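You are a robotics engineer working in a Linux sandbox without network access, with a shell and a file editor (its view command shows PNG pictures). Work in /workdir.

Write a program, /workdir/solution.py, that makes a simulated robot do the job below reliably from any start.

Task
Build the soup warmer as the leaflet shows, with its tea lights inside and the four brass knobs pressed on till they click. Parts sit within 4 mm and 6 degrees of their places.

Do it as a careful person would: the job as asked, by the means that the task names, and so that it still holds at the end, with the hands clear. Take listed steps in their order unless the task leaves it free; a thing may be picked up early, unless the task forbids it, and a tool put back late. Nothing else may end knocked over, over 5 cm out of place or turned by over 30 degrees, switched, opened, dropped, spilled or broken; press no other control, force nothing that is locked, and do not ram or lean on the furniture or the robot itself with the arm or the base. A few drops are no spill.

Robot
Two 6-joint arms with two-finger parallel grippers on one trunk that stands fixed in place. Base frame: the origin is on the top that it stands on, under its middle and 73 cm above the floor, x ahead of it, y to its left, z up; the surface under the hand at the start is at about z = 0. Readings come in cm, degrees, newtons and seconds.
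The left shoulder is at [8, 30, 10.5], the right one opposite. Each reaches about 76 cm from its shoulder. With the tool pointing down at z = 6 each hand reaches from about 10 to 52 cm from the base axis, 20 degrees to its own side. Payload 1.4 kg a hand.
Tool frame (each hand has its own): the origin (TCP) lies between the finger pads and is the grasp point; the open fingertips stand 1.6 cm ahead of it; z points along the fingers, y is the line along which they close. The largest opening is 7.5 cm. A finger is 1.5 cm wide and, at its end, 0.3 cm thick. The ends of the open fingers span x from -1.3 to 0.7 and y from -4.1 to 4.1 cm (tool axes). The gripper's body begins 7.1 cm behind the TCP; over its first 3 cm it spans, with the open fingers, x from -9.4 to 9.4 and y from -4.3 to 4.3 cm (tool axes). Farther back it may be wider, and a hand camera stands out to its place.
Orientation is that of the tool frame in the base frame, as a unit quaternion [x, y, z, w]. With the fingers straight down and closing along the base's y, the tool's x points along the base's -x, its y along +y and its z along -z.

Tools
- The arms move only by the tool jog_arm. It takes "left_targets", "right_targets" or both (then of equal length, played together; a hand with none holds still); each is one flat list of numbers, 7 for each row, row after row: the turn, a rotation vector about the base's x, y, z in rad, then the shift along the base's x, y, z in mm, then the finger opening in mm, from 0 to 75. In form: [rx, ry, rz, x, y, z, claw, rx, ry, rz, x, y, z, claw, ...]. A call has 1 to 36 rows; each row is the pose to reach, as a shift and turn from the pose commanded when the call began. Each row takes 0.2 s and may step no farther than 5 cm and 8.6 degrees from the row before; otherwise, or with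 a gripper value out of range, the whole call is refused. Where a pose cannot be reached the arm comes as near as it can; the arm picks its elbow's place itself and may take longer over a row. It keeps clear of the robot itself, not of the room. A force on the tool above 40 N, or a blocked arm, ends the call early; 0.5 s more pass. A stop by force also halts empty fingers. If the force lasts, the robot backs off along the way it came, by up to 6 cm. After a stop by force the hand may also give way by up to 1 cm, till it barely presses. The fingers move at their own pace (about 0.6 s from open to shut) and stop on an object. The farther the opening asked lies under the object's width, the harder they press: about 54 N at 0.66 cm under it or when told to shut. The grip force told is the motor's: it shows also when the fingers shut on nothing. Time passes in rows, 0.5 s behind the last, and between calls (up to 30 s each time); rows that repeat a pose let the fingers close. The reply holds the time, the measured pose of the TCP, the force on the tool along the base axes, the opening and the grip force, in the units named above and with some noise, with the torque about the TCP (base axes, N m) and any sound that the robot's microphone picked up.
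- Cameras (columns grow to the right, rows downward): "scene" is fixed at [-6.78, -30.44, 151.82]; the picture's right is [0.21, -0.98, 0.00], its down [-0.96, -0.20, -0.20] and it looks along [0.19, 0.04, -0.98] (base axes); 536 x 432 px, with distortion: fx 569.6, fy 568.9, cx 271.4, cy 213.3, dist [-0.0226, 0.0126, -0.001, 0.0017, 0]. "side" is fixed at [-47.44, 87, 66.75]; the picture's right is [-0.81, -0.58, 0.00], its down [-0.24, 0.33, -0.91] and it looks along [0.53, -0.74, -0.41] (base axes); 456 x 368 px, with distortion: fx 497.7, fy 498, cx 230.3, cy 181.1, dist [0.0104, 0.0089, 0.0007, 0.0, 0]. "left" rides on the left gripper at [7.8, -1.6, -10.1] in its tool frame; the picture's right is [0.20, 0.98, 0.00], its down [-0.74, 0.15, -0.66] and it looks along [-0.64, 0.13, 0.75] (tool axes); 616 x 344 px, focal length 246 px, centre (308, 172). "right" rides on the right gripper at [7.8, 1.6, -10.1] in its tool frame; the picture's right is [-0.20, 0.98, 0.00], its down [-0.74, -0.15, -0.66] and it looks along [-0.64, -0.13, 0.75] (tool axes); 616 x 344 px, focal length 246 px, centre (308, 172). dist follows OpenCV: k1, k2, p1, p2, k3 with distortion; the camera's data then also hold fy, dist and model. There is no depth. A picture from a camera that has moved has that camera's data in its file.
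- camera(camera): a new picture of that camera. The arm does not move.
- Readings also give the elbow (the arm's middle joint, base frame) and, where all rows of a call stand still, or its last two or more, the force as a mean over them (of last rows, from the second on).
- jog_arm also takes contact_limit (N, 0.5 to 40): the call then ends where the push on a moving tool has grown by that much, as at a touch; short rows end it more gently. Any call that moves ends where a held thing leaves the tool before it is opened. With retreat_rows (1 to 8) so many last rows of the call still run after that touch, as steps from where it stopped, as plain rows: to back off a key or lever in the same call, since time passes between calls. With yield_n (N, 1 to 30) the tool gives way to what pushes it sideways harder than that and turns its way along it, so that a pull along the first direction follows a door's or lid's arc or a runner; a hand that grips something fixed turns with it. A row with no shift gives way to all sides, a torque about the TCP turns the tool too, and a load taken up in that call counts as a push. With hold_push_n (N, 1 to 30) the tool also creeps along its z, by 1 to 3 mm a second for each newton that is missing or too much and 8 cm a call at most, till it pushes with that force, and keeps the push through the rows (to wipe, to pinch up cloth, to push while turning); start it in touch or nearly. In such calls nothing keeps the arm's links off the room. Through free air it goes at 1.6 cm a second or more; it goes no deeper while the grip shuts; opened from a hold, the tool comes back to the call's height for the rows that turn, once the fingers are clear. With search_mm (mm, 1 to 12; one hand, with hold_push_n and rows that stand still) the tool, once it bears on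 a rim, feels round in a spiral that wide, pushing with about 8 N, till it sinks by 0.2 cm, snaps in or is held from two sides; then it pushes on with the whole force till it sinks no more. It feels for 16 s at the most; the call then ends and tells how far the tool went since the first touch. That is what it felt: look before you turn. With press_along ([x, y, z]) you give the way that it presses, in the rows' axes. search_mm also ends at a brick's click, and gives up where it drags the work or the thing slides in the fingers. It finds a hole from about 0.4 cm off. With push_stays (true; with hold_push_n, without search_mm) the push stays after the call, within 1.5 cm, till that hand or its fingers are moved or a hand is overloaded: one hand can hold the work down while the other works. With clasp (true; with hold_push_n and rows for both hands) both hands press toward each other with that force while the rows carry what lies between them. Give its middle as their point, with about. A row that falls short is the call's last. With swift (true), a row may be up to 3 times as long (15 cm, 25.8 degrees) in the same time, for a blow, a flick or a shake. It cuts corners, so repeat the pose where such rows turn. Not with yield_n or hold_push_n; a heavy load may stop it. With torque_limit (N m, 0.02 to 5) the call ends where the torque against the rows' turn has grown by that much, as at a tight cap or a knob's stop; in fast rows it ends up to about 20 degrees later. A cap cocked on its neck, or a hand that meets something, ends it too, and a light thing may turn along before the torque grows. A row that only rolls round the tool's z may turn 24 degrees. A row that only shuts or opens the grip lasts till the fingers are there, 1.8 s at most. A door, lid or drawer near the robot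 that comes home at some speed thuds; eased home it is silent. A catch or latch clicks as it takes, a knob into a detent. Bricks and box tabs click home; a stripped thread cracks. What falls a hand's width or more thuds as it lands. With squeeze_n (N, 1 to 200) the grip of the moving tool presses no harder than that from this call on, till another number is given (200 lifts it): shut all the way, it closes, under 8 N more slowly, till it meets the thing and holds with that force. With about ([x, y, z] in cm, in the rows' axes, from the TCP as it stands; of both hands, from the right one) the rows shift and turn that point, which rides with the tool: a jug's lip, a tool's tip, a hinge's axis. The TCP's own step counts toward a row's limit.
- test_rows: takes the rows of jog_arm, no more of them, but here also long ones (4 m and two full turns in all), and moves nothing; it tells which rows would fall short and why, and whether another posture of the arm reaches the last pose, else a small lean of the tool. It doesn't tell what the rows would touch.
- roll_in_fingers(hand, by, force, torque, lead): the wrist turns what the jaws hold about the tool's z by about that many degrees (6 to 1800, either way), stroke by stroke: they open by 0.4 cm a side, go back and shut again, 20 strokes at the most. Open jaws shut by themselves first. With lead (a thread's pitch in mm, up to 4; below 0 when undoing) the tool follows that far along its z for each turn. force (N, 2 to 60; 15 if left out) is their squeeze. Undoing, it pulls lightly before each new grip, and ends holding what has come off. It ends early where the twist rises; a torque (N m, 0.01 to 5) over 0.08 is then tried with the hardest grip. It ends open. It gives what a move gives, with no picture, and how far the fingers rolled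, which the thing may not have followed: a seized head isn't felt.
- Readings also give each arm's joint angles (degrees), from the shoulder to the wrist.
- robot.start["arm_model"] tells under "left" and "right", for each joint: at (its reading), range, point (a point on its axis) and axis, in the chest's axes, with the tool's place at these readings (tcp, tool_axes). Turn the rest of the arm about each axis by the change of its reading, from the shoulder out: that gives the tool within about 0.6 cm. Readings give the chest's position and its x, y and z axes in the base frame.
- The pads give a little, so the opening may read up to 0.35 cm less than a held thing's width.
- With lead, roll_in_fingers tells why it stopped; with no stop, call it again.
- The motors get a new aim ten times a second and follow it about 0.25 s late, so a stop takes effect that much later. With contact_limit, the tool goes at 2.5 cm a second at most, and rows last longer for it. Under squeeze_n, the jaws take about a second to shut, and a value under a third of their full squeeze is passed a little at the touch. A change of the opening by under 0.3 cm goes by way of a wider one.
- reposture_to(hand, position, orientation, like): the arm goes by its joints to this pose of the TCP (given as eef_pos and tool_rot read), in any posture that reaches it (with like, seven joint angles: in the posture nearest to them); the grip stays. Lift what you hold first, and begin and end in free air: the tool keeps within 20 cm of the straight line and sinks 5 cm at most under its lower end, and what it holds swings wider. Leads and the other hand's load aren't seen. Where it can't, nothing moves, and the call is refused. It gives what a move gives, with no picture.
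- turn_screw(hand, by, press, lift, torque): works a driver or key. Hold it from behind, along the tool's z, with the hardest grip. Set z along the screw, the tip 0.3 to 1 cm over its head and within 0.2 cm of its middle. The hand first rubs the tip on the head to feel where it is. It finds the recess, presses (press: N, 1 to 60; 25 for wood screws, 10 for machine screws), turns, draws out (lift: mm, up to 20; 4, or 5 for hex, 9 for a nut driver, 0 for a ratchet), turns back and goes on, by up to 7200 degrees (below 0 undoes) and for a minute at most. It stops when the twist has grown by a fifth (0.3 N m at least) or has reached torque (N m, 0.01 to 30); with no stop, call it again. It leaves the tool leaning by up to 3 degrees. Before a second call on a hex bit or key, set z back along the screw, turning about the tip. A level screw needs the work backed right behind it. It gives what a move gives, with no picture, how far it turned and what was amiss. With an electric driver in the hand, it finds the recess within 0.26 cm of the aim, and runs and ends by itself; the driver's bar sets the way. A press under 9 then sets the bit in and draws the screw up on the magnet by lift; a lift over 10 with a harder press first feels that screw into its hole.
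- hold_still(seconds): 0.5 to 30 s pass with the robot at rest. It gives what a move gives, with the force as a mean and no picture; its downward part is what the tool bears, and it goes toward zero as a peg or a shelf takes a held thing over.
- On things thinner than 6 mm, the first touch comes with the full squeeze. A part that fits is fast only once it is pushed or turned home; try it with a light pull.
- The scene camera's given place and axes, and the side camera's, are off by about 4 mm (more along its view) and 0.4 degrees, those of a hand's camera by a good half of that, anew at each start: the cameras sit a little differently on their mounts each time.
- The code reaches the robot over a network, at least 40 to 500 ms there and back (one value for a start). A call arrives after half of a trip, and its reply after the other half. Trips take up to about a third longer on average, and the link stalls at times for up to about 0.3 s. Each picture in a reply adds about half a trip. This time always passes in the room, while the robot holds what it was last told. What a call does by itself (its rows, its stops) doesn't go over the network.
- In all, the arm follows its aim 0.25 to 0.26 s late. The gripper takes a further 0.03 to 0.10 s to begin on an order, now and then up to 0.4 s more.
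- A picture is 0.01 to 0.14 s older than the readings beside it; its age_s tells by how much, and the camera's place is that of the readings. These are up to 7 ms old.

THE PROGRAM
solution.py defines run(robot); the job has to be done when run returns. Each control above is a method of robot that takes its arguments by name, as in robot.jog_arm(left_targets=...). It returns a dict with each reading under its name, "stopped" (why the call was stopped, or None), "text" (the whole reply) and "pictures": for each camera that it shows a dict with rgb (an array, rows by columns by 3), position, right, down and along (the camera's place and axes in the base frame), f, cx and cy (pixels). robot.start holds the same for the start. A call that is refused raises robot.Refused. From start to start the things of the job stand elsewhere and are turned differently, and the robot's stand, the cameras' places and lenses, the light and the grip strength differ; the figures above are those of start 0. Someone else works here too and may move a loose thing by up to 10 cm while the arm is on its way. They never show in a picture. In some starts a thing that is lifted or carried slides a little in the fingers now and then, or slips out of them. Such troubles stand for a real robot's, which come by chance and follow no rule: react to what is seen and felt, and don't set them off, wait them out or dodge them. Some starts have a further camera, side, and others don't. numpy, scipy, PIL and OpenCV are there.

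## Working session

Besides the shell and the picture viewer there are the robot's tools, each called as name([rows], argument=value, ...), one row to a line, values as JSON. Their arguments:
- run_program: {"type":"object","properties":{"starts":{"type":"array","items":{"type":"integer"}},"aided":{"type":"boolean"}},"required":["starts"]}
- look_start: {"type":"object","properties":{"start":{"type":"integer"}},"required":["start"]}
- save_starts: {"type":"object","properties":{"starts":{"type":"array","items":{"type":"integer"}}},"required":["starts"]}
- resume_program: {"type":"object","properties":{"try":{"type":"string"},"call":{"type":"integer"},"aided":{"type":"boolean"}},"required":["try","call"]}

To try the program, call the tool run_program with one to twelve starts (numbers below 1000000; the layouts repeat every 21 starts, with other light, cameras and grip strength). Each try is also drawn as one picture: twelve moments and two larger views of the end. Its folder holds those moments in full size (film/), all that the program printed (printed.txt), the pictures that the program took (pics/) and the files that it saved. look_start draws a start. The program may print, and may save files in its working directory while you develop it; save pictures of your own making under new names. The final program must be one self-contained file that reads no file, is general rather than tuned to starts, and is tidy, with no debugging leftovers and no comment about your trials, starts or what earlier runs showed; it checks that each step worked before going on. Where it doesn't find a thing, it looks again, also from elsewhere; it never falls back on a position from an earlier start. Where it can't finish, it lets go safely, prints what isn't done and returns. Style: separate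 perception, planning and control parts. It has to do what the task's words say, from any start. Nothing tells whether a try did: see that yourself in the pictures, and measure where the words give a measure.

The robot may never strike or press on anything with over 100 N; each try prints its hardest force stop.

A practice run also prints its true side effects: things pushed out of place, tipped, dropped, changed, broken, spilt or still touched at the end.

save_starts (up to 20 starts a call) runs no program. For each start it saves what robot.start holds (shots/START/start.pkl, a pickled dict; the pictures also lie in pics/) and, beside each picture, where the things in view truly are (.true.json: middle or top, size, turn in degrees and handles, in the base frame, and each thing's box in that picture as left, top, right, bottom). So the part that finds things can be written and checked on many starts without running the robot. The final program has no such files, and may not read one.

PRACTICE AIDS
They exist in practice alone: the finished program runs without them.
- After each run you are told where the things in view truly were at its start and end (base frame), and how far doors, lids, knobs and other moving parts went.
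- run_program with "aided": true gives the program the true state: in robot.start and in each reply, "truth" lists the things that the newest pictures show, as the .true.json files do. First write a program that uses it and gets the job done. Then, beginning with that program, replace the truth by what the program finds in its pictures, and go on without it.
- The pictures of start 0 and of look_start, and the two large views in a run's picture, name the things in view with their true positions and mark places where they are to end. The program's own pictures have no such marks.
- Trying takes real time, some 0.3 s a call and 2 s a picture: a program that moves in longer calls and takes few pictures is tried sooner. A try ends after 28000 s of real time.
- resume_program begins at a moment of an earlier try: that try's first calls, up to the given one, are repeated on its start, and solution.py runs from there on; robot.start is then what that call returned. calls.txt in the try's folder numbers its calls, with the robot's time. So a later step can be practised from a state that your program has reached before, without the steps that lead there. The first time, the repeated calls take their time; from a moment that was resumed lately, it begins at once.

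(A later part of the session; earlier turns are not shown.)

run_program(starts=[12,15,16,19,20,9,8,11,6,2,13,4], aided=true)

```text
start 12: the program ran to its end; ended at 862 s after 676 calls; force stops 0; side effects: none; picture: runs/025_start12/film.png
truly, at the start (base frame, cm): warmer base middle [35.1, 17.7, 4.8], turned -93.0 degrees; candle cup middle [29.2, 71.6, 0.9], turned 152.0 degrees; tea light middle [25.1, 40.2, 1.8], turned -64.0 degrees; candle cup middle [13.6, 52.7, 0.9], turned 43.0 degrees; tea light middle [11.9, 43.9, 0.9], turned -104.0 degrees; candle cup middle [17.0, 28.8, 0.9], turned -106.0 degrees; tea light middle [12.2, 14.3, 0.9], turned 134.0 degrees; long flower tile middle [43.9, -10.4, 3.7], turned -89.0 degrees; long flower tile middle [38.5, -10.5, 3.7], turned -89.0 degrees; short flower tile middle [32.6, -3.8, 3.7], turned -89.0 degrees; short flower tile middle [32.8, -17.4, 3.7], turned -89.0 degrees; warmer grate middle [39.0, 50.5, 2.4], turned -90.0 degrees; brass corner knob middle [8.8, -7.0, 0.9], turned 47.0 degrees; brass corner knob middle [13.5, 2.8, 0.9], turned -44.0 degrees; brass corner knob middle [28.5, -14.8, 1.8], turned 29.0 degrees; brass corner knob middle [14.3, -6.8, 0.9], turned 78.0 degrees
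truly, at the end (base frame, cm): warmer base middle [35.1, 17.7, 4.8], turned -93.0 degrees; candle cup middle [35.3, 23.7, 2.7], turned 104.0 degrees; tea light middle [34.9, 17.9, 3.1], turned -113.0 degrees; candle cup middle [34.7, 11.8, 2.7], turned -65.0 degrees; tea light middle [34.6, 11.9, 3.1], turned 117.0 degrees; candle cup middle [35.0, 17.8, 2.7], turned 162.0 degrees; tea light middle [35.3, 23.8, 3.1], turned 146.0 degrees; long flower tile middle [29.6, 18.1, 4.6], turned -93.0 degrees; long flower tile middle [40.6, 17.4, 4.6], turned -93.0 degrees; short flower tile middle [35.7, 27.7, 4.6], turned -3.0 degrees; short flower tile middle [34.4, 7.7, 4.6], turned 177.0 degrees; warmer grate middle [35.1, 17.7, 8.1], turned -94.0 degrees; brass corner knob middle [29.0, 8.0, 9.4], turned 89.0 degrees; brass corner knob middle [30.2, 28.0, 9.4], turned 12.0 degrees; brass corner knob middle [40.0, 7.4, 9.4], turned 56.0 degrees; brass corner knob middle [41.2, 27.3, 9.4], turned 134.0 degrees
seated 15 calls 676 time 861.9 cpu 182 |

start 15: the program ran to its end; ended at 1085 s after 767 calls; force stops 0; side effects: none; picture: runs/025_start15/film.png
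truly, at the start (base frame, cm): warmer base middle [31.7, 7.9, 4.8], turned -87.0 degrees; candle cup middle [19.1, 44.8, 1.8], turned -163.0 degrees; tea light middle [23.5, 56.5, 0.9], turned 5.0 degrees; candle cup middle [44.1, 19.5, 0.9], turned -82.0 degrees; tea light middle [19.3, 15.9, 0.9], turned -29.0 degrees; candle cup middle [19.4, 26.0, 1.8], turned -100.0 degrees; tea light middle [19.0, 0.7, 0.9], turned 177.0 degrees; long flower tile middle [44.2, -20.5, 3.7], turned -90.0 degrees; long flower tile middle [38.8, -20.5, 3.7], turned -90.0 degrees; short flower tile middle [33.0, -13.7, 3.7], turned -90.0 degrees; short flower tile middle [33.0, -27.3, 3.7], turned -90.0 degrees; warmer grate middle [37.6, 38.8, 2.4], turned -89.0 degrees; brass corner knob middle [11.7, -10.7, 0.9], turned 59.0 degrees; brass corner knob middle [51.6, -18.0, 0.9], turned 114.0 degrees; brass corner knob middle [17.9, -19.1, 1.3], turned -15.0 degrees; brass corner knob middle [45.2, -5.4, 1.3], turned 59.0 degrees
truly, at the end (base frame, cm): warmer base middle [31.8, 7.9, 4.8], turned -87.0 degrees; candle cup middle [31.7, 8.1, 2.7], turned 94.0 degrees; tea light middle [31.6, 14.0, 3.1], turned -97.0 degrees; candle cup middle [31.5, 14.0, 2.7], turned -122.0 degrees; tea light middle [32.1, 2.0, 3.1], turned 32.0 degrees; candle cup middle [32.0, 1.9, 2.7], turned -156.0 degrees; tea light middle [31.8, 8.2, 3.1], turned -138.0 degrees; long flower tile middle [37.3, 8.3, 4.6], turned -87.0 degrees; long flower tile middle [26.2, 7.8, 4.6], turned -87.0 degrees; short flower tile middle [31.3, 17.9, 4.6], turned 3.0 degrees; short flower tile middle [32.3, -2.0, 4.6], turned -177.0 degrees; warmer grate middle [31.8, 7.9, 8.1], turned -87.0 degrees; brass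 corner knob middle [26.7, -2.3, 9.4], turned 48.0 degrees; brass corner knob middle [37.7, -1.8, 9.4], turned 162.0 degrees; brass corner knob middle [36.8, 18.2, 9.4], turned -168.0 degrees; brass corner knob middle [25.8, 17.7, 9.4], turned 109.0 degrees
seated 15 calls 767 time 1084.5 cpu 218 |

start 16: the program ran to its end; ended at 970 s after 688 calls; force stops 0; side effects: none; picture: runs/025_start16/film.png
truly, at the start (base frame, cm): warmer base middle [26.7, 19.9, 4.8], turned -73.0 degrees; candle cup middle [25.4, 53.7, 1.8], turned 93.0 degrees; tea light middle [27.7, 42.5, 1.8], turned -130.0 degrees; candle cup middle [4.3, 46.1, 0.9], turned -108.0 degrees; tea light middle [31.7, 66.1, 1.3], turned 112.0 degrees; candle cup middle [5.9, 63.4, 0.9], turned 93.0 degrees; tea light middle [21.1, 36.8, 1.8], turned 83.0 degrees; long flower tile middle [43.0, -10.5, 3.7], turned -89.0 degrees; long flower tile middle [37.6, -10.6, 3.7], turned -89.0 degrees; short flower tile middle [31.7, -3.9, 3.7], turned -89.0 degrees; short flower tile middle [32.0, -17.5, 3.7], turned -89.0 degrees; warmer grate middle [39.0, 50.5, 2.4], turned -90.0 degrees; brass corner knob middle [11.6, 16.8, 0.9], turned -91.0 degrees; brass corner knob middle [45.0, 21.2, 0.9], turned 56.0 degrees; brass corner knob middle [9.3, 5.8, 0.9], turned -26.0 degrees; brass corner knob middle [28.3, -9.5, 1.8], turned 95.0 degrees
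truly, at the end (base frame, cm): warmer base middle [26.7, 19.9, 4.8], turned -73.0 degrees; candle cup middle [24.9, 25.6, 2.7], turned 20.0 degrees; tea light middle [26.6, 20.0, 3.1], turned -173.0 degrees; candle cup middle [26.7, 20.0, 2.7], turned 104.0 degrees; tea light middle [28.5, 14.3, 3.1], turned -20.0 degrees; candle cup middle [28.4, 14.2, 2.7], turned -28.0 degrees; tea light middle [24.8, 25.6, 3.1], turned -5.0 degrees; long flower tile middle [21.5, 18.3, 4.6], turned -73.0 degrees; long flower tile middle [32.0, 21.5, 4.6], turned -73.0 degrees; short flower tile middle [29.7, 10.3, 4.6], turned -163.0 degrees; warmer grate middle [26.8, 19.8, 8.1], turned -73.0 degrees; brass corner knob middle [29.1, 31.0, 9.4], turned -58.0 degrees; brass corner knob middle [24.4, 8.7, 9.4], turned -1.0 degrees; brass corner knob middle [18.5, 27.8, 9.4], turned -7.0 degrees; brass corner knob middle [35.0, 11.9, 9.4], turned 126.0 degrees; beech board middle [33.0, 50.5, 1.1], turned -90.0 degrees
seated 15 calls 688 time 969.6 cpu 195 |

start 19: the program ran to its end; ended at 1391 s after 1095 calls; force stops 0; side effects: none; picture: runs/025_start19/film.png
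truly, at the start (base frame, cm): warmer base middle [35.7, 1.3, 4.8], turned 74.0 degrees; candle cup middle [34.0, 49.7, 0.9], turned 39.0 degrees; tea light middle [13.1, 46.3, 0.9], turned -155.0 degrees; candle cup middle [17.9, -2.8, 0.9], turned -106.0 degrees; tea light middle [11.6, 13.6, 0.9], turned -163.0 degrees; candle cup middle [20.4, 5.7, 0.9], turned 50.0 degrees; tea light middle [21.5, 17.9, 1.8], turned -93.0 degrees; long flower tile middle [43.0, -29.9, 3.7], turned -92.0 degrees; long flower tile middle [37.6, -29.8, 3.7], turned -92.0 degrees; short flower tile middle [32.0, -22.8, 3.7], turned -92.0 degrees; short flower tile middle [31.6, -36.4, 3.7], turned -92.0 degrees; warmer grate middle [39.0, 30.5, 2.4], turned -90.0 degrees; brass corner knob middle [22.8, -32.4, 1.8], turned -56.0 degrees; brass corner knob middle [15.8, -8.9, 0.9], turned -44.0 degrees; brass corner knob middle [5.9, -45.4, 0.9], turned -89.0 degrees; brass corner knob middle [27.3, -36.0, 1.8], turned -128.0 degrees
truly, at the end (base frame, cm): warmer base middle [35.7, 1.3, 4.8], turned 74.0 degrees; candle cup middle [37.4, 7.2, 2.7], turned -50.0 degrees; tea light middle [33.8, -4.3, 3.1], turned 70.0 degrees; candle cup middle [33.9, -4.5, 2.7], turned -122.0 degrees; tea light middle [35.7, 1.5, 3.1], turned -151.0 degrees; candle cup middle [35.7, 1.4, 2.7], turned 19.0 degrees; tea light middle [37.5, 7.2, 3.1], turned -93.0 degrees; long flower tile middle [30.4, 2.9, 4.6], turned -106.0 degrees; long flower tile middle [41.0, -0.2, 4.6], turned -107.0 degrees; short flower tile middle [38.6, 10.9, 4.6], turned -17.0 degrees; short flower tile middle [33.0, -8.3, 4.6], turned -16.0 degrees; warmer grate middle [35.8, 1.2, 8.1], turned -106.0 degrees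; brass corner knob middle [43.8, 9.3, 9.4], turned 102.0 degrees; brass corner knob middle [27.6, -6.8, 9.4], turned -61.0 degrees; brass corner knob middle [33.2, 12.4, 9.4], turned 118.0 degrees; brass corner knob middle [38.1, -9.9, 9.4], turned -84.0 degrees
seated 15 calls 1095 time 1390.6 cpu 238 | 926 a knob does not go into its seat | 931 the right arm stopped in row 2 (right hand): the held thing

start 20: the program ran to its end; ended at 1025 s after 781 calls; force stops 0; side effects: none; picture: runs/025_start20/film.png
truly, at the start (base frame, cm): warmer base middle [29.2, -21.2, 4.8], turned 157.0 degrees; candle cup middle [21.3, 29.5, 0.9], turned 162.0 degrees; tea light middle [6.3, 13.5, 0.9], turned -87.0 degrees; candle cup middle [11.5, 1.2, 0.9], turned -141.0 degrees; tea light middle [43.9, -5.8, 0.9], turned -50.0 degrees; candle cup middle [26.0, 0.2, 1.8], turned 5.0 degrees; tea light middle [22.7, 10.8, 1.8], turned 5.0 degrees; long flower tile middle [44.2, -50.5, 3.7], turned -90.0 degrees; long flower tile middle [38.8, -50.5, 3.7], turned -90.0 degrees; short flower tile middle [33.0, -43.7, 3.7], turned -90.0 degrees; short flower tile middle [33.0, -57.3, 3.7], turned -90.0 degrees; warmer grate middle [39.0, 10.5, 2.4], turned -90.0 degrees; brass corner knob middle [4.4, -47.0, 0.9], turned -97.0 degrees; brass corner knob middle [15.7, -32.6, 1.1], turned -148.0 degrees; brass corner knob middle [25.6, -37.3, 1.8], turned -112.0 degrees; brass corner knob middle [12.7, -70.0, 0.9], turned -18.0 degrees
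truly, at the end (base frame, cm): warmer base middle [29.2, -21.2, 4.8], turned 157.0 degrees; candle cup middle [34.8, -23.5, 2.7], turned 4.0 degrees; tea light middle [34.8, -23.6, 3.1], turned -97.0 degrees; candle cup middle [23.7, -18.9, 2.7], turned 164.0 degrees; tea light middle [23.7, -18.8, 3.1], turned -104.0 degrees; candle cup middle [29.2, -21.3, 2.7], turned -34.0 degrees; tea light middle [29.2, -21.4, 3.1], turned -37.0 degrees; long flower tile middle [26.9, -26.2, 4.6], turned -23.0 degrees; long flower tile middle [31.3, -16.2, 4.6], turned -23.0 degrees; short flower tile middle [20.0, -17.3, 4.6], turned 67.0 degrees; short flower tile middle [38.4, -25.1, 4.6], turned 67.0 degrees; warmer grate middle [29.1, -21.3, 8.1], turned -23.0 degrees; brass corner knob middle [40.6, -20.1, 9.4], turned 60.0 degrees; brass corner knob middle [17.8, -22.3, 9.4], turned -162.0 degrees; brass corner knob middle [22.2, -12.2, 9.4], turned -46.0 degrees; brass corner knob middle [36.2, -30.2, 9.4], turned 49.0 degrees
seated 15 calls 781 time 1024.7 cpu 187 |

start 9: the program ran to its end; ended at 1472 s after 898 calls; force stops 0; side effects: none; picture: runs/025_start9/film.png
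truly, at the start (base frame, cm): warmer base middle [33.5, -0.3, 4.8], turned -88.0 degrees; candle cup middle [28.2, 39.5, 1.8], turned -90.0 degrees; tea light middle [21.5, 5.0, 0.9], turned 14.0 degrees; candle cup middle [28.2, 30.5, 1.8], turned -90.0 degrees; tea light middle [17.6, 34.0, 1.4], turned 179.0 degrees; candle cup middle [18.6, -2.6, 0.9], turned -65.0 degrees; tea light middle [17.2, 17.3, 1.3], turned 171.0 degrees; long flower tile middle [44.2, -30.5, 3.7], turned -90.0 degrees; long flower tile middle [38.8, -30.5, 3.7], turned -90.0 degrees; short flower tile middle [33.0, -23.7, 3.7], turned -90.0 degrees; short flower tile middle [33.0, -37.3, 3.7], turned -90.0 degrees; warmer grate middle [39.0, 30.5, 2.4], turned -90.0 degrees; brass corner knob middle [23.6, -13.0, 0.9], turned -70.0 degrees; brass corner knob middle [51.8, -24.6, 0.9], turned 147.0 degrees; brass corner knob middle [12.4, 5.5, 0.9], turned 105.0 degrees; brass corner knob middle [14.1, -24.9, 0.9], turned -70.0 degrees
truly, at the end (base frame, cm): warmer base middle [33.5, -0.3, 4.8], turned -88.0 degrees; candle cup middle [33.4, -0.2, 2.7], turned -178.0 degrees; tea light middle [33.2, 5.6, 3.1], turned 30.0 degrees; candle cup middle [33.2, 5.6, 2.7], turned -135.0 degrees; tea light middle [33.5, -6.4, 3.1], turned 170.0 degrees; candle cup middle [33.6, -6.4, 2.7], turned -92.0 degrees; tea light middle [33.5, -0.1, 3.1], turned 83.0 degrees; long flower tile middle [28.0, -0.4, 4.6], turned -88.0 degrees; long flower tile middle [39.0, -0.2, 4.6], turned -88.0 degrees; short flower tile middle [33.2, 9.6, 4.6], turned -178.0 degrees; short flower tile middle [33.7, -10.3, 4.6], turned 2.0 degrees; warmer grate middle [33.6, -0.4, 8.1], turned -88.0 degrees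; brass corner knob middle [38.6, 9.8, 9.4], turned -77.0 degrees; brass corner knob middle [28.3, -10.5, 9.4], turned -90.0 degrees; brass corner knob middle [27.6, 9.5, 9.4], turned 137.0 degrees; brass corner knob middle [39.3, -10.2, 9.4], turned 84.0 degrees
seated 15 calls 898 time 1471.7 cpu 235 |

start 8: the program ran to its end; ended at 1605 s after 934 calls; force stops 0; side effects: none; picture: runs/025_start8/film.png
truly, at the start (base frame, cm): warmer base middle [34.3, -5.4, 4.8], turned -89.0 degrees; candle cup middle [19.7, 4.9, 0.9], turned -25.0 degrees; tea light middle [-0.3, 11.3, 0.9], turned 89.0 degrees; candle cup middle [19.6, 46.3, 0.9], turned 26.0 degrees; tea light middle [7.4, 10.3, 0.9], turned -64.0 degrees; candle cup middle [22.5, -11.2, 0.9], turned 74.0 degrees; tea light middle [39.1, 9.5, 0.9], turned -1.0 degrees; long flower tile middle [39.2, -35.5, 3.7], turned -90.0 degrees; long flower tile middle [33.8, -35.5, 3.7], turned -90.0 degrees; short flower tile middle [28.0, -28.7, 3.7], turned -90.0 degrees; short flower tile middle [28.0, -42.3, 3.7], turned -90.0 degrees; warmer grate middle [34.0, 25.5, 2.4], turned -90.0 degrees; brass corner knob middle [43.1, -34.4, 1.3], turned 131.0 degrees; brass corner knob middle [14.2, -24.6, 1.8], turned -140.0 degrees; brass corner knob middle [20.0, -52.9, 0.9], turned -24.0 degrees; brass corner knob middle [8.8, -43.3, 1.1], turned -93.0 degrees
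truly, at the end (base frame, cm): warmer base middle [34.3, -5.4, 4.8], turned -89.0 degrees; candle cup middle [34.3, -5.4, 2.7], turned -54.0 degrees; tea light middle [34.4, -11.2, 3.1], turned 120.0 degrees; candle cup middle [34.2, 0.7, 2.7], turned -75.0 degrees; tea light middle [34.1, 0.6, 3.1], turned -51.0 degrees; candle cup middle [34.5, -11.3, 2.7], turned 63.0 degrees; tea light middle [34.3, -5.5, 3.1], turned 26.0 degrees; long flower tile middle [28.7, -5.5, 4.6], turned 91.0 degrees; long flower tile middle [39.8, -5.2, 4.6], turned 91.0 degrees; short flower tile middle [34.5, -15.4, 4.6], turned -178.0 degrees; short flower tile middle [34.1, 4.7, 4.6], turned 2.0 degrees; warmer grate middle [34.4, -5.4, 8.1], turned -88.0 degrees; brass corner knob middle [29.0, -15.5, 9.4], turned 167.0 degrees; brass corner knob middle [40.0, -15.3, 9.4], turned 12.0 degrees; brass corner knob middle [28.6, 4.5, 9.4], turned 61.0 degrees; brass corner knob middle [39.5, 4.7, 9.4], turned 164.0 degrees
seated 15 calls 934 time 1604.5 cpu 501 |

start 11: the program ran to its end; ended at 1311 s after 791 calls; force stops 1, the hardest at 40 N; side effects: none; picture: runs/025_start11/film.png
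truly, at the start (base frame, cm): warmer base middle [30.0, -5.0, 4.8], turned -94.0 degrees; candle cup middle [2.9, 14.1, 0.9], turned 111.0 degrees; tea light middle [42.5, 6.6, 0.9], turned 161.0 degrees; candle cup middle [19.6, 44.8, 1.4], turned 20.0 degrees; tea light middle [20.0, 35.2, 1.8], turned -103.0 degrees; candle cup middle [9.1, -5.2, 0.9], turned 114.0 degrees; tea light middle [18.1, 20.0, 1.6], turned -174.0 degrees; long flower tile middle [44.2, -35.5, 3.7], turned -90.0 degrees; long flower tile middle [38.8, -35.5, 3.7], turned -90.0 degrees; short flower tile middle [33.0, -28.7, 3.7], turned -90.0 degrees; short flower tile middle [33.0, -42.3, 3.7], turned -90.0 degrees; warmer grate middle [38.5, 29.3, 2.4], turned -90.0 degrees; brass corner knob middle [16.8, -4.4, 0.9], turned -166.0 degrees; brass corner knob middle [41.3, -14.9, 0.9], turned 170.0 degrees; brass corner knob middle [14.0, -30.9, 0.9], turned -153.0 degrees; brass corner knob middle [25.2, -49.3, 1.8], turned 83.0 degrees
truly, at the end (base frame, cm): warmer base middle [30.0, -5.0, 4.8], turned -94.0 degrees; candle cup middle [30.0, -5.0, 2.7], turned 107.0 degrees; tea light middle [29.9, -4.8, 3.1], turned 142.0 degrees; candle cup middle [30.3, 1.0, 2.7], turned -117.0 degrees; tea light middle [30.2, 1.2, 3.1], turned 163.0 degrees; candle cup middle [29.6, -11.1, 2.7], turned 109.0 degrees; tea light middle [29.5, -11.1, 3.1], turned 94.0 degrees; long flower tile middle [35.5, -5.3, 4.6], turned 86.0 degrees; long flower tile middle [24.5, -4.7, 4.6], turned 86.0 degrees; short flower tile middle [29.4, -15.0, 4.6], turned 176.0 degrees; short flower tile middle [30.7, 5.0, 4.6], turned -4.0 degrees; warmer grate middle [30.0, -5.1, 8.1], turned -94.0 degrees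; brass corner knob middle [23.9, -14.6, 9.4], turned 159.0 degrees; brass corner knob middle [34.8, -15.3, 9.4], turned 165.0 degrees; brass corner knob middle [36.2, 4.6, 9.4], turned 174.0 degrees; brass corner knob middle [25.2, 5.3, 9.4], turned -161.0 degrees
seated 15 calls 791 time 1311.0 cpu 236 |

start 6: the program ran to its end; ended at 1856 s after 1500 calls; force stops 0; side effects: none; picture: runs/025_start6/film.png
truly, at the start (base frame, cm): warmer base middle [24.7, -10.5, 4.8], turned -168.0 degrees; candle cup middle [19.7, 41.4, 0.9], turned 160.0 degrees; tea light middle [24.6, 5.3, 1.5], turned 142.0 degrees; candle cup middle [1.0, 12.5, 0.9], turned -68.0 degrees; tea light middle [18.7, 17.1, 1.8], turned -19.0 degrees; candle cup middle [38.1, 41.1, 0.9], turned -151.0 degrees; tea light middle [20.8, 23.2, 1.8], turned 92.0 degrees; long flower tile middle [44.2, -40.5, 3.7], turned -90.0 degrees; long flower tile middle [38.8, -40.5, 3.7], turned -90.0 degrees; short flower tile middle [33.0, -33.7, 3.7], turned -90.0 degrees; short flower tile middle [33.0, -47.3, 3.7], turned -90.0 degrees; warmer grate middle [38.2, 19.8, 2.4], turned -91.0 degrees; brass corner knob middle [20.7, -46.8, 1.8], turned 30.0 degrees; brass corner knob middle [29.1, -28.2, 1.8], turned -30.0 degrees; brass corner knob middle [15.7, -25.4, 0.9], turned -40.0 degrees; brass corner knob middle [19.9, -58.8, 0.9], turned -177.0 degrees
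truly, at the end (base frame, cm): warmer base middle [24.7, -10.5, 4.8], turned -168.0 degrees; candle cup middle [18.9, -11.7, 2.7], turned 60.0 degrees; tea light middle [30.6, -9.4, 3.1], turned -19.0 degrees; candle cup middle [30.6, -9.4, 2.7], turned -38.0 degrees; tea light middle [24.9, -10.3, 3.1], turned -52.0 degrees; candle cup middle [24.8, -10.5, 2.7], turned 132.0 degrees; tea light middle [18.9, -11.6, 3.1], turned 53.0 degrees; long flower tile middle [44.2, -40.5, 3.7], turned -90.0 degrees; long flower tile middle [38.8, -40.5, 3.7], turned -90.0 degrees; short flower tile middle [33.0, -33.7, 3.7], turned -90.0 degrees; short flower tile middle [33.0, -47.3, 3.7], turned -90.0 degrees; warmer grate middle [38.2, 19.8, 2.4], turned -91.0 degrees; brass corner knob middle [20.7, -46.8, 1.8], turned 30.0 degrees; brass corner knob middle [29.1, -28.2, 1.8], turned -30.0 degrees; brass corner knob middle [15.7, -25.4, 0.9], turned -40.0 degrees; brass corner knob middle [19.9, -58.8, 0.9], turned -177.0 degrees
RuntimeError: call cap
seated 5 calls 1500 time 1855.5 cpu 331 | 932 a tea light does not go into its seat | 1104 a tea light does not go into its seat

start 2: the program ran to its end; ended at 1230 s after 897 calls; force stops 0; side effects: none; picture: runs/025_start2/film.png
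truly, at the start (base frame, cm): warmer base middle [32.3, 2.2, 4.8], turned -87.0 degrees; candle cup middle [21.7, 40.4, 1.8], turned 83.0 degrees; tea light middle [25.4, 33.1, 1.8], turned 68.0 degrees; candle cup middle [36.2, 51.4, 0.9], turned -147.0 degrees; tea light middle [9.4, 13.3, 0.9], turned -9.0 degrees; candle cup middle [19.1, 22.5, 1.8], turned -32.0 degrees; tea light middle [16.5, -8.6, 0.9], turned -57.0 degrees; long flower tile middle [44.2, -30.5, 3.7], turned -90.0 degrees; long flower tile middle [38.8, -30.5, 3.7], turned -90.0 degrees; short flower tile middle [33.0, -23.7, 3.7], turned -90.0 degrees; short flower tile middle [33.0, -37.3, 3.7], turned -90.0 degrees; warmer grate middle [39.0, 30.5, 2.4], turned -90.0 degrees; brass corner knob middle [42.1, -17.1, 1.8], turned 78.0 degrees; brass corner knob middle [19.4, 8.4, 0.9], turned -148.0 degrees; brass corner knob middle [15.9, -1.3, 0.9], turned -15.0 degrees; brass corner knob middle [20.1, -45.7, 1.3], turned -170.0 degrees
truly, at the end (base frame, cm): warmer base middle [32.3, 2.2, 4.8], turned -87.0 degrees; candle cup middle [32.5, -3.8, 2.7], turned -20.0 degrees; tea light middle [31.9, 8.1, 3.1], turned 11.0 degrees; candle cup middle [32.0, 8.2, 2.7], turned 141.0 degrees; tea light middle [32.1, 2.2, 3.1], turned -6.0 degrees; candle cup middle [32.2, 2.2, 2.7], turned -80.0 degrees; tea light middle [32.5, -3.9, 3.1], turned -71.0 degrees; long flower tile middle [26.9, 2.0, 4.6], turned 93.0 degrees; long flower tile middle [37.9, 2.5, 4.6], turned 93.0 degrees; short flower tile middle [32.8, -7.8, 4.6], turned -177.0 degrees; short flower tile middle [31.9, 12.2, 4.6], turned 3.0 degrees; warmer grate middle [32.3, 2.2, 8.1], turned -88.0 degrees; brass corner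 knob middle [38.3, -7.6, 9.4], turned 96.0 degrees; brass corner knob middle [26.4, 11.9, 9.4], turned -116.0 degrees; brass corner knob middle [27.3, -8.1, 9.4], turned -43.0 degrees; brass corner knob middle [37.4, 12.4, 9.4], turned 48.0 degrees
seated 15 calls 897 time 1230.0 cpu 232 | 816 a knob cannot be seated as it is held

start 13: the program ran to its end; ended at 963 s after 745 calls; force stops 0; side effects: none; picture: runs/025_start13/film.png
truly, at the start (base frame, cm): warmer base middle [35.6, -20.9, 4.8], turned -100.0 degrees; candle cup middle [20.5, -16.0, 0.9], turned -147.0 degrees; tea light middle [21.6, 25.0, 1.6], turned -61.0 degrees; candle cup middle [28.2, 10.5, 1.8], turned -90.0 degrees; tea light middle [9.0, 1.3, 0.9], turned 161.0 degrees; candle cup middle [25.7, -2.9, 1.8], turned 141.0 degrees; tea light middle [9.6, 11.4, 0.9], turned -154.0 degrees; long flower tile middle [44.2, -50.5, 3.7], turned -90.0 degrees; long flower tile middle [38.8, -50.5, 3.7], turned -90.0 degrees; short flower tile middle [33.0, -43.7, 3.7], turned -90.0 degrees; short flower tile middle [33.0, -57.3, 3.7], turned -90.0 degrees; warmer grate middle [39.0, 10.5, 2.4], turned -90.0 degrees; brass corner knob middle [25.8, -63.0, 1.8], turned -20.0 degrees; brass corner knob middle [32.2, -65.6, 1.3], turned 23.0 degrees; brass corner knob middle [58.3, -47.6, 0.9], turned 37.0 degrees; brass corner knob middle [20.9, -62.7, 1.8], turned -5.0 degrees
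truly, at the end (base frame, cm): warmer base middle [35.6, -20.9, 4.8], turned -100.0 degrees; candle cup middle [35.4, -20.9, 2.7], turned -170.0 degrees; tea light middle [36.6, -15.0, 3.1], turned 98.0 degrees; candle cup middle [34.4, -26.8, 2.7], turned -85.0 degrees; tea light middle [34.2, -26.8, 3.1], turned 123.0 degrees; candle cup middle [36.6, -15.1, 2.7], turned 96.0 degrees; tea light middle [35.5, -21.0, 3.1], turned 145.0 degrees; long flower tile middle [41.0, -21.8, 4.6], turned 80.0 degrees; long flower tile middle [30.2, -19.9, 4.6], turned 80.0 degrees; short flower tile middle [33.9, -30.8, 4.6], turned -10.0 degrees; short flower tile middle [37.4, -11.1, 4.6], turned -10.0 degrees; warmer grate middle [35.7, -20.9, 8.1], turned -100.0 degrees; brass corner knob middle [31.9, -10.1, 9.4], turned 74.0 degrees; brass corner knob middle [42.7, -12.1, 9.4], turned 127.0 degrees; brass corner knob middle [39.2, -31.7, 9.4], turned 40.0 degrees; brass corner knob middle [28.4, -29.8, 9.4], turned 58.0 degrees
seated 15 calls 745 time 963.2 cpu 166 |

start 4: the program ran to its end; ended at 1450 s after 879 calls; force stops 0; side effects: none; picture: runs/025_start4/film.png
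truly, at the start (base frame, cm): warmer base middle [33.0, -10.0, 4.8], turned -90.0 degrees; candle cup middle [12.5, 18.0, 0.9], turned -144.0 degrees; tea light middle [22.6, 20.2, 1.8], turned 139.0 degrees; candle cup middle [20.6, 1.5, 0.9], turned -36.0 degrees; tea light middle [35.0, 36.1, 1.3], turned -57.0 degrees; candle cup middle [25.1, 29.4, 1.8], turned 42.0 degrees; tea light middle [30.8, 5.0, 1.3], turned 90.0 degrees; long flower tile middle [44.2, -40.5, 3.7], turned -90.0 degrees; long flower tile middle [38.8, -40.5, 3.7], turned -90.0 degrees; short flower tile middle [33.0, -33.7, 3.7], turned -90.0 degrees; short flower tile middle [33.0, -47.3, 3.7], turned -90.0 degrees; warmer grate middle [39.0, 20.5, 2.4], turned -90.0 degrees; brass corner knob middle [14.4, -11.6, 0.9], turned -64.0 degrees; brass corner knob middle [15.1, -53.4, 0.9], turned -102.0 degrees; brass corner knob middle [32.3, -55.5, 1.3], turned 118.0 degrees; brass corner knob middle [42.0, -25.5, 1.3], turned -54.0 degrees
truly, at the end (base frame, cm): warmer base middle [33.0, -10.0, 4.8], turned -90.0 degrees; candle cup middle [33.1, -16.0, 2.7], turned -161.0 degrees; tea light middle [32.9, -3.9, 3.1], turned 110.0 degrees; candle cup middle [32.9, -10.0, 2.7], turned -94.0 degrees; tea light middle [32.8, -9.9, 3.1], turned 165.0 degrees; candle cup middle [32.9, -4.0, 2.7], turned 0.0 degrees; tea light middle [32.9, -16.0, 3.1], turned 43.0 degrees; long flower tile middle [38.5, -10.0, 4.6], turned 90.0 degrees; long flower tile middle [27.6, -10.1, 4.6], turned 90.0 degrees; short flower tile middle [33.0, -20.0, 4.6], turned 0.0 degrees; short flower tile middle [33.1, 0.0, 4.6], turned 0.0 degrees; warmer grate middle [33.1, -10.1, 8.1], turned -90.0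 degrees; brass corner knob middle [27.5, -20.0, 9.4], turned -110.0 degrees; brass corner knob middle [27.5, 0.0, 9.4], turned 134.0 degrees; brass corner knob middle [38.5, 0.0, 9.4], turned -115.0 degrees; brass corner knob middle [38.5, -20.0, 9.4], turned 137.0 degrees
seated 15 calls 879 time 1449.8 cpu 252 |
```

```bash
cd /workdir; cat tr.sh; grep -n "" runs/025_start6/trace.txt | wc -l; grep -E "^ *[0-9]+ (in|over|>>|==)" runs/025_start6/trace.txt | head -3; head -c 1500 runs/025_start6/trace.txt; cat devlayer.py | head -120
```

```text
#!/bin/bash
# tr.sh run [from to width] : trace without fits and plain replies
grep -v -E '^\[[0-9]+ [0-9]+s\]    (f[0-9]+ |\. over|\| \{\} \[.stops so far[^]]*N.\] |\| \{.squeeze_n)' runs/$1/trace.txt | awk -v a=${2:-0} -v b=${3:-99999} '{n=substr($1,2)+0; if (n>=a && n<=b) { if ($0 ~ /out of reach, appr/) {if (!o) {sub(/.*row [0-9]+: /,"     REACH " n " "); sub(/\).*/,""); print}; o=1} else {o=0; print}}}' | sed -E 's/ [0-9]+s\]/]/; s/tea light/tl/g; s/ +/ /g; s/\[ /[/g' | cut -c1-${4:-150}
871
[0 0s] survey
[6 8s]    f0 BASE sup 0.81 n670 d1.3 at [ 24.73 -11.23  -0.  ] T0 moved [-7.7  3.7 -0.  -0.  -0.  -0.1]
[6 8s]    f1 BASE sup 0.11 n847 d1.7 at [-3.8   0.76 -0.  ] T0 moved [-2.   3.6 -0.  -0.   0.   4.4]
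[6 8s]    f2 BASE sup 0.25 n608 d1.8 at [25.61 58.11  0.  ] T0 moved [-1.9  4.1  0.  -0.   0.  -0.3]
[6 8s]    f3 GRATE sup 0.69 n1504 d1.4 at [38.18 18.95  2.4 ] T0 moved [-2.2  2.5 -0.  -0.  -0.  -1.1]
[6 8s]    f4 GRATE sup 0.26 n1071 d1.5 at [38.54 34.59  2.4 ] T0 moved [ 1.4 -0.1 -0.  -0.   0.   1.2]
[6 8s]    f5 GRATE sup 0.26 n1498 d1.4 at [37.74  2.91  2.4 ] T0 moved [-3.6 -1.9 -0.   0.  -0.  -2.2]
[6 8s]    f6 RACK sup 0.77 n502 d1.3 at [ 38.49 -40.97   3.7 ] T0 moved [ 6.9 -2.7 -0.  -0.   0.  -0.4]
[6 8s]    f7 RACK sup 0.29 n566 d1.7 at [38.86 17.07  3.7 ] T0 moved [-1.4 -4.3 -0.  -0.   0.   1.9]
[6 8s]    f8 RACK sup 0.15 n436 d1.5 at [ 48.78 -52.65   3.7 ] T0 moved [-1.2 -5.5 -0.  -0.   0.  -4.2]
[6 8s]    f9 BOARD sup 0.57 n320 d1.5 at [32.47 18.87 -0.  ] T0 moved [ 2.9 -0.8 -0.  -0.  -0.  -1.1]
[6 8s]    f10 BOARD sup 0.68 n301 d1.3 at [ 32.97 -40.88  -0.  ] T0 moved [ 4.9  0.9 -0.  -0.   0.  -0.2]
[9 22s]    base [ 24.73 -11.23  -0.  ] 11.9 truth [24.7, -10.5, 4.8] y-168.0 T0 [-75, -75] grate[38.2 18.9  2.4]T0 long tile[ 43.9 -41.    3.7]T0 long tile[ 38.5 -41.    3.7]T0 short tile[ 32.7 -34.1   3.7]T0 short tile[ 32.6 -47.7   3.7]T0 cup[38.4 39.4  0.8]T0 cup[20.7 39.1  0.8]T0 tea light[24.6  4.3  0.8]T0 tea light[21.  22.3  1.6]T0 tea light[18.
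# ---------------- development layer ----------------
import pickle,time,traceback,sys
np.set_printoptions(precision=2,suppress=True,linewidth=200)
_L={'calls':[],'fits':[],'notes':[],'states':[]}; _quiet=[0]; _job=[None]; _out=open('trace.txt','w',buffering=1)
_names={id(v):k for k,v in list(globals().items()) if isinstance(v,Shape)}
def _t(*a): print(f"[{len(_L['calls'])} {_L.get('time',0):.0f}s]",*a,file=_out)
def note(tag,*a):
    a=[np.r_[x[:3]*10,x[3:]/DEG].round(1) if isinstance(x,np.ndarray) and x.shape==(6,) else x for x in a]; _t('   .',tag,*a)
class _Robot:
    def __init__(s,r): s.r=r; s.start=r.start; _L['start']={k:v for k,v in r.start.items() if k!='pictures'}
    def __getattr__(s,n):
        if n in('Refused',): return getattr(s.r,n)
        if n.startswith('__'): raise AttributeError(n)
        def f(**k):
            if len(_L['calls'])>=1500: raise RuntimeError('call cap')
            r=getattr(s.r,n)(**k); e={a:b for a,b in r.items() if a!='pictures'}; _L['calls'].append((n,k,e)); _L['time']=r.get('time_s',_L.get('time',0))
            if 'truth' in r: _L['truth']=r['truth']
            if n=='camera':
                for c,p in r['pictures'].items(): p['id']=(len(_L['calls']),c); e['picture']={a:b for a,b in p.items() if a!='rgb'}
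            elif n=='test_rows':
                if 'every row' not in r['text']: _t('   ? ',r['text'][r['text'].find('(row'):][:70])
            else:
                x=[l[:200] for l in r['text'].split('\n') if not l.startswith(('head pan','stops so far','time','left_','right_','chest','left joints','right joints'))]
                o={a:b for a,b in k.items() if 'targets' not in a}
                if x or o or r['stopped']:
                    h='left' if 'left_targets' in k else 'right'; _t('   |',o,x,'STOP '+str(r['stopped']) if r['stopped'] else '',r.get(h+'_force'),r.get(h+'_grip_width'),r.get(h+'_finger_force'))
            return r
        return f
_vi=View.__init__
def _vinit(s,p,*a,**k): _vi(s,p,*a,**k); s.id=p.get('id')
View.__init__=_vinit
_fit=fit
def _pv(v): return (v.id,v.frame,cv2.imencode('.png',v.covered)[1])
def _logfit(shape,guess,views,spread,reach,hiders,F,axes=None):
    _L['fits'].append(dict(n=len(_L['calls']),shape=_names.get(id(shape),"BASE" if isinstance(shape,Assembly) else "FINGERS"),guess=guess,spread=spread,reach=reach,hiders=[(_names[id(a)],b) for a,b in hiders],F=tuple(F),axes=axes,views=[_pv(v) for v in views]))
    g=gap(guess,F.frame); _t(f"   f{len(_L['fits'])-1}",_L['fits'][-1]['shape'],f"sup {F.support:.2f} n{F.count} d{(F.doubt or 0)*10:.1f} at",F.frame[:3,3],f"T{tilt_of(F.frame)/DEG:.0f} moved",np.r_[g[:3]*10,g[3:]/DEG].round(1))
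def fit(shape,guess,views,spread,reach,hiders=(),axes=None):
    F=_fit(shape,guess,views,spread,reach,hiders,axes)
    if not _quiet[0]: _logfit(shape,guess,views,spread,reach,hiders,F,axes)
    return F
_fr=fit_round
def fit_round(thing,views,world):
    _quiet[0]+=1; F=_fr(thing,views,world); _quiet[0]-=1; _logfit(thing.kind.shape,thing.frame,views,None,None,world.hiders(thing),F); return F
def _d(x):
    if isinstance(x,Thing): return f"{x.kind.name}{x.frame[:3,3].round(1)}T{tilt_of(x.frame)/DEG:.0f}{x.examined[:1]}"
    if isinstance(x,Move): return f"{x.hand} {_d(x.thing)} c{x.cost:.1f} ->{x.index} {x.place[:3,3].round(1)}T{tilt_of(x.place)/DEG:.0f} pitch{angle_between((x.pick@x.grip)[:3,2],-UP)/DEG:.0f}"
    if isinstance(x,(Load,)): return x.kind.name
    if isinstance(x,Kind): return x.name
    if isinstance(x,Arm): return x.hand
    return str(x)[:40]
_TN={'candle cup':'cup','tea light':'tea light','long flower tile':'long tile','short flower tile':'short tile','warmer grate':'grate','brass corner knob':'knob','warmer base':'base'}
def _tr(kind,place):
    c=[t for t in _L.get('truth',[]) if _TN.get(t['name'])==kind]
    if not c: return ''
    t=min(c,key=lambda t:norm(np.array(t['centre'])-place)); return f"truth {t['centre']} y{t['yaw']} T{t['tilt']}"
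_KN={id(v):k for k,v in list(globals().items()) if isinstance(v,Kind)}
def _ws(w): return dict(base=w.base,middle=w.middle,boards=list(w.boards),fixtures=[(_names[id(a)],b) for a,b in w.fixtures],loose=[(_KN[id(t.kind)],t.frame,t.examined,t.lift) for t in w.loose],seated=[(_KN[id(k)],i,f) for (k,i),f in w.seated.items()])
_ca=Chart.add
def _cadd(s,view,trust): _L.setdefault('chart',[]).append((len(_L['calls']),_pv(view),trust,_ws(s.world),_L.get('truth'))); return _ca(s,view,trust)
Chart.add=_cadd
_bi=Builder.__init__
def _binit(s,r): _bi(s,r); _job[0]=s
Builder.__init__=_binit
def _wrap(C,n):
    f=getattr(C,n)
    def g(s,*a,**k):
        j=_job[0]; w=j.world; kind=j.load and j.load.kind
        if n in('advance','travel'): _L['states'].append((len(_L['calls']),n,_ws(w),{h:l.values for h,l in j.crew.limbs.items()},dict(j.planner.rests),(a[0].hand,a[0].joints,a[1],a[2]) if n=='travel' else _KN[id(a[0])]))
        else: _t(n,*[_d(x) for x in a if not isinstance(x,(np.ndarray,View))])
        try: return f(s,*a,**k)
        except Trouble as e:
            if not hasattr(e,'told'): e.told=1; _t('  TROUBLE',e); isinstance(e,NoWay) or _L['notes'].append(f"{len(_L['calls'])} {str(e)[:60]}")
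            raise
        finally:
            if n in('survey','calibrate') and w.base is not None: _t('   base',w.base[:3,3],round(yaw_of(w.base)/DEG,1),_tr('base',w.base[:3,3]),[round(r[0]/DEG) for r in j.planner.rests.values()],*map(_d,w.loose))
            if n=='calibrate':
                for l in j.crew.limbs.values(): _t('   cal',l.hand,len(l.sightings),'rms',np.sqrt(np.mean(np.r_[l.misfits(w.base),0]**2)).round(2),l.offsets/DEG,l.values[12:15],l.values[18:21])
            if n in('examine','search'): k0=getattr(a[0],'kind',a[0]); _t('   ->',_tr(k0.name,a[0].frame[:3,3]) if n=='examine' else '',*[_d(t)+(f'{t.lift:+.2f}' if t.examined else '') for t in w.loose if t.kind is k0])
            if n=='seat': _t('   ->',_tr(kind.name,w.seat(kind,a[0])[:3,3]),'SEATED' if (kind,a[0]) in w.seated else 'NOT')
    setattr(C,n,g)
for _C in (Crew,Scout,Builder):
  for _n in ('survey','calibrate','examine','pick','seat','set_down','search','recover','miss','advance','travel','nudge','relocate','confirm','find_base_anew'):
    if _n in vars(_C): _wrap(_C,_n)
_run=run
def run(robot):
    t0=time.process_time()
    try: _run(_Robot(robot))
    except Exception: e=traceback.format_exc(); _t(e); print(e.strip().split('\n')[-1][-100:])
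    finally:
        pickle.dump(_L,open('log.pkl','wb')); w=_job[0].world
        print('seated',len(w.seated),'calls',len(_L['calls']),'time',_L.get('time'),'cpu',round(time.process_time()-t0),'|',' | '.join(_L['notes'])[:240])
```

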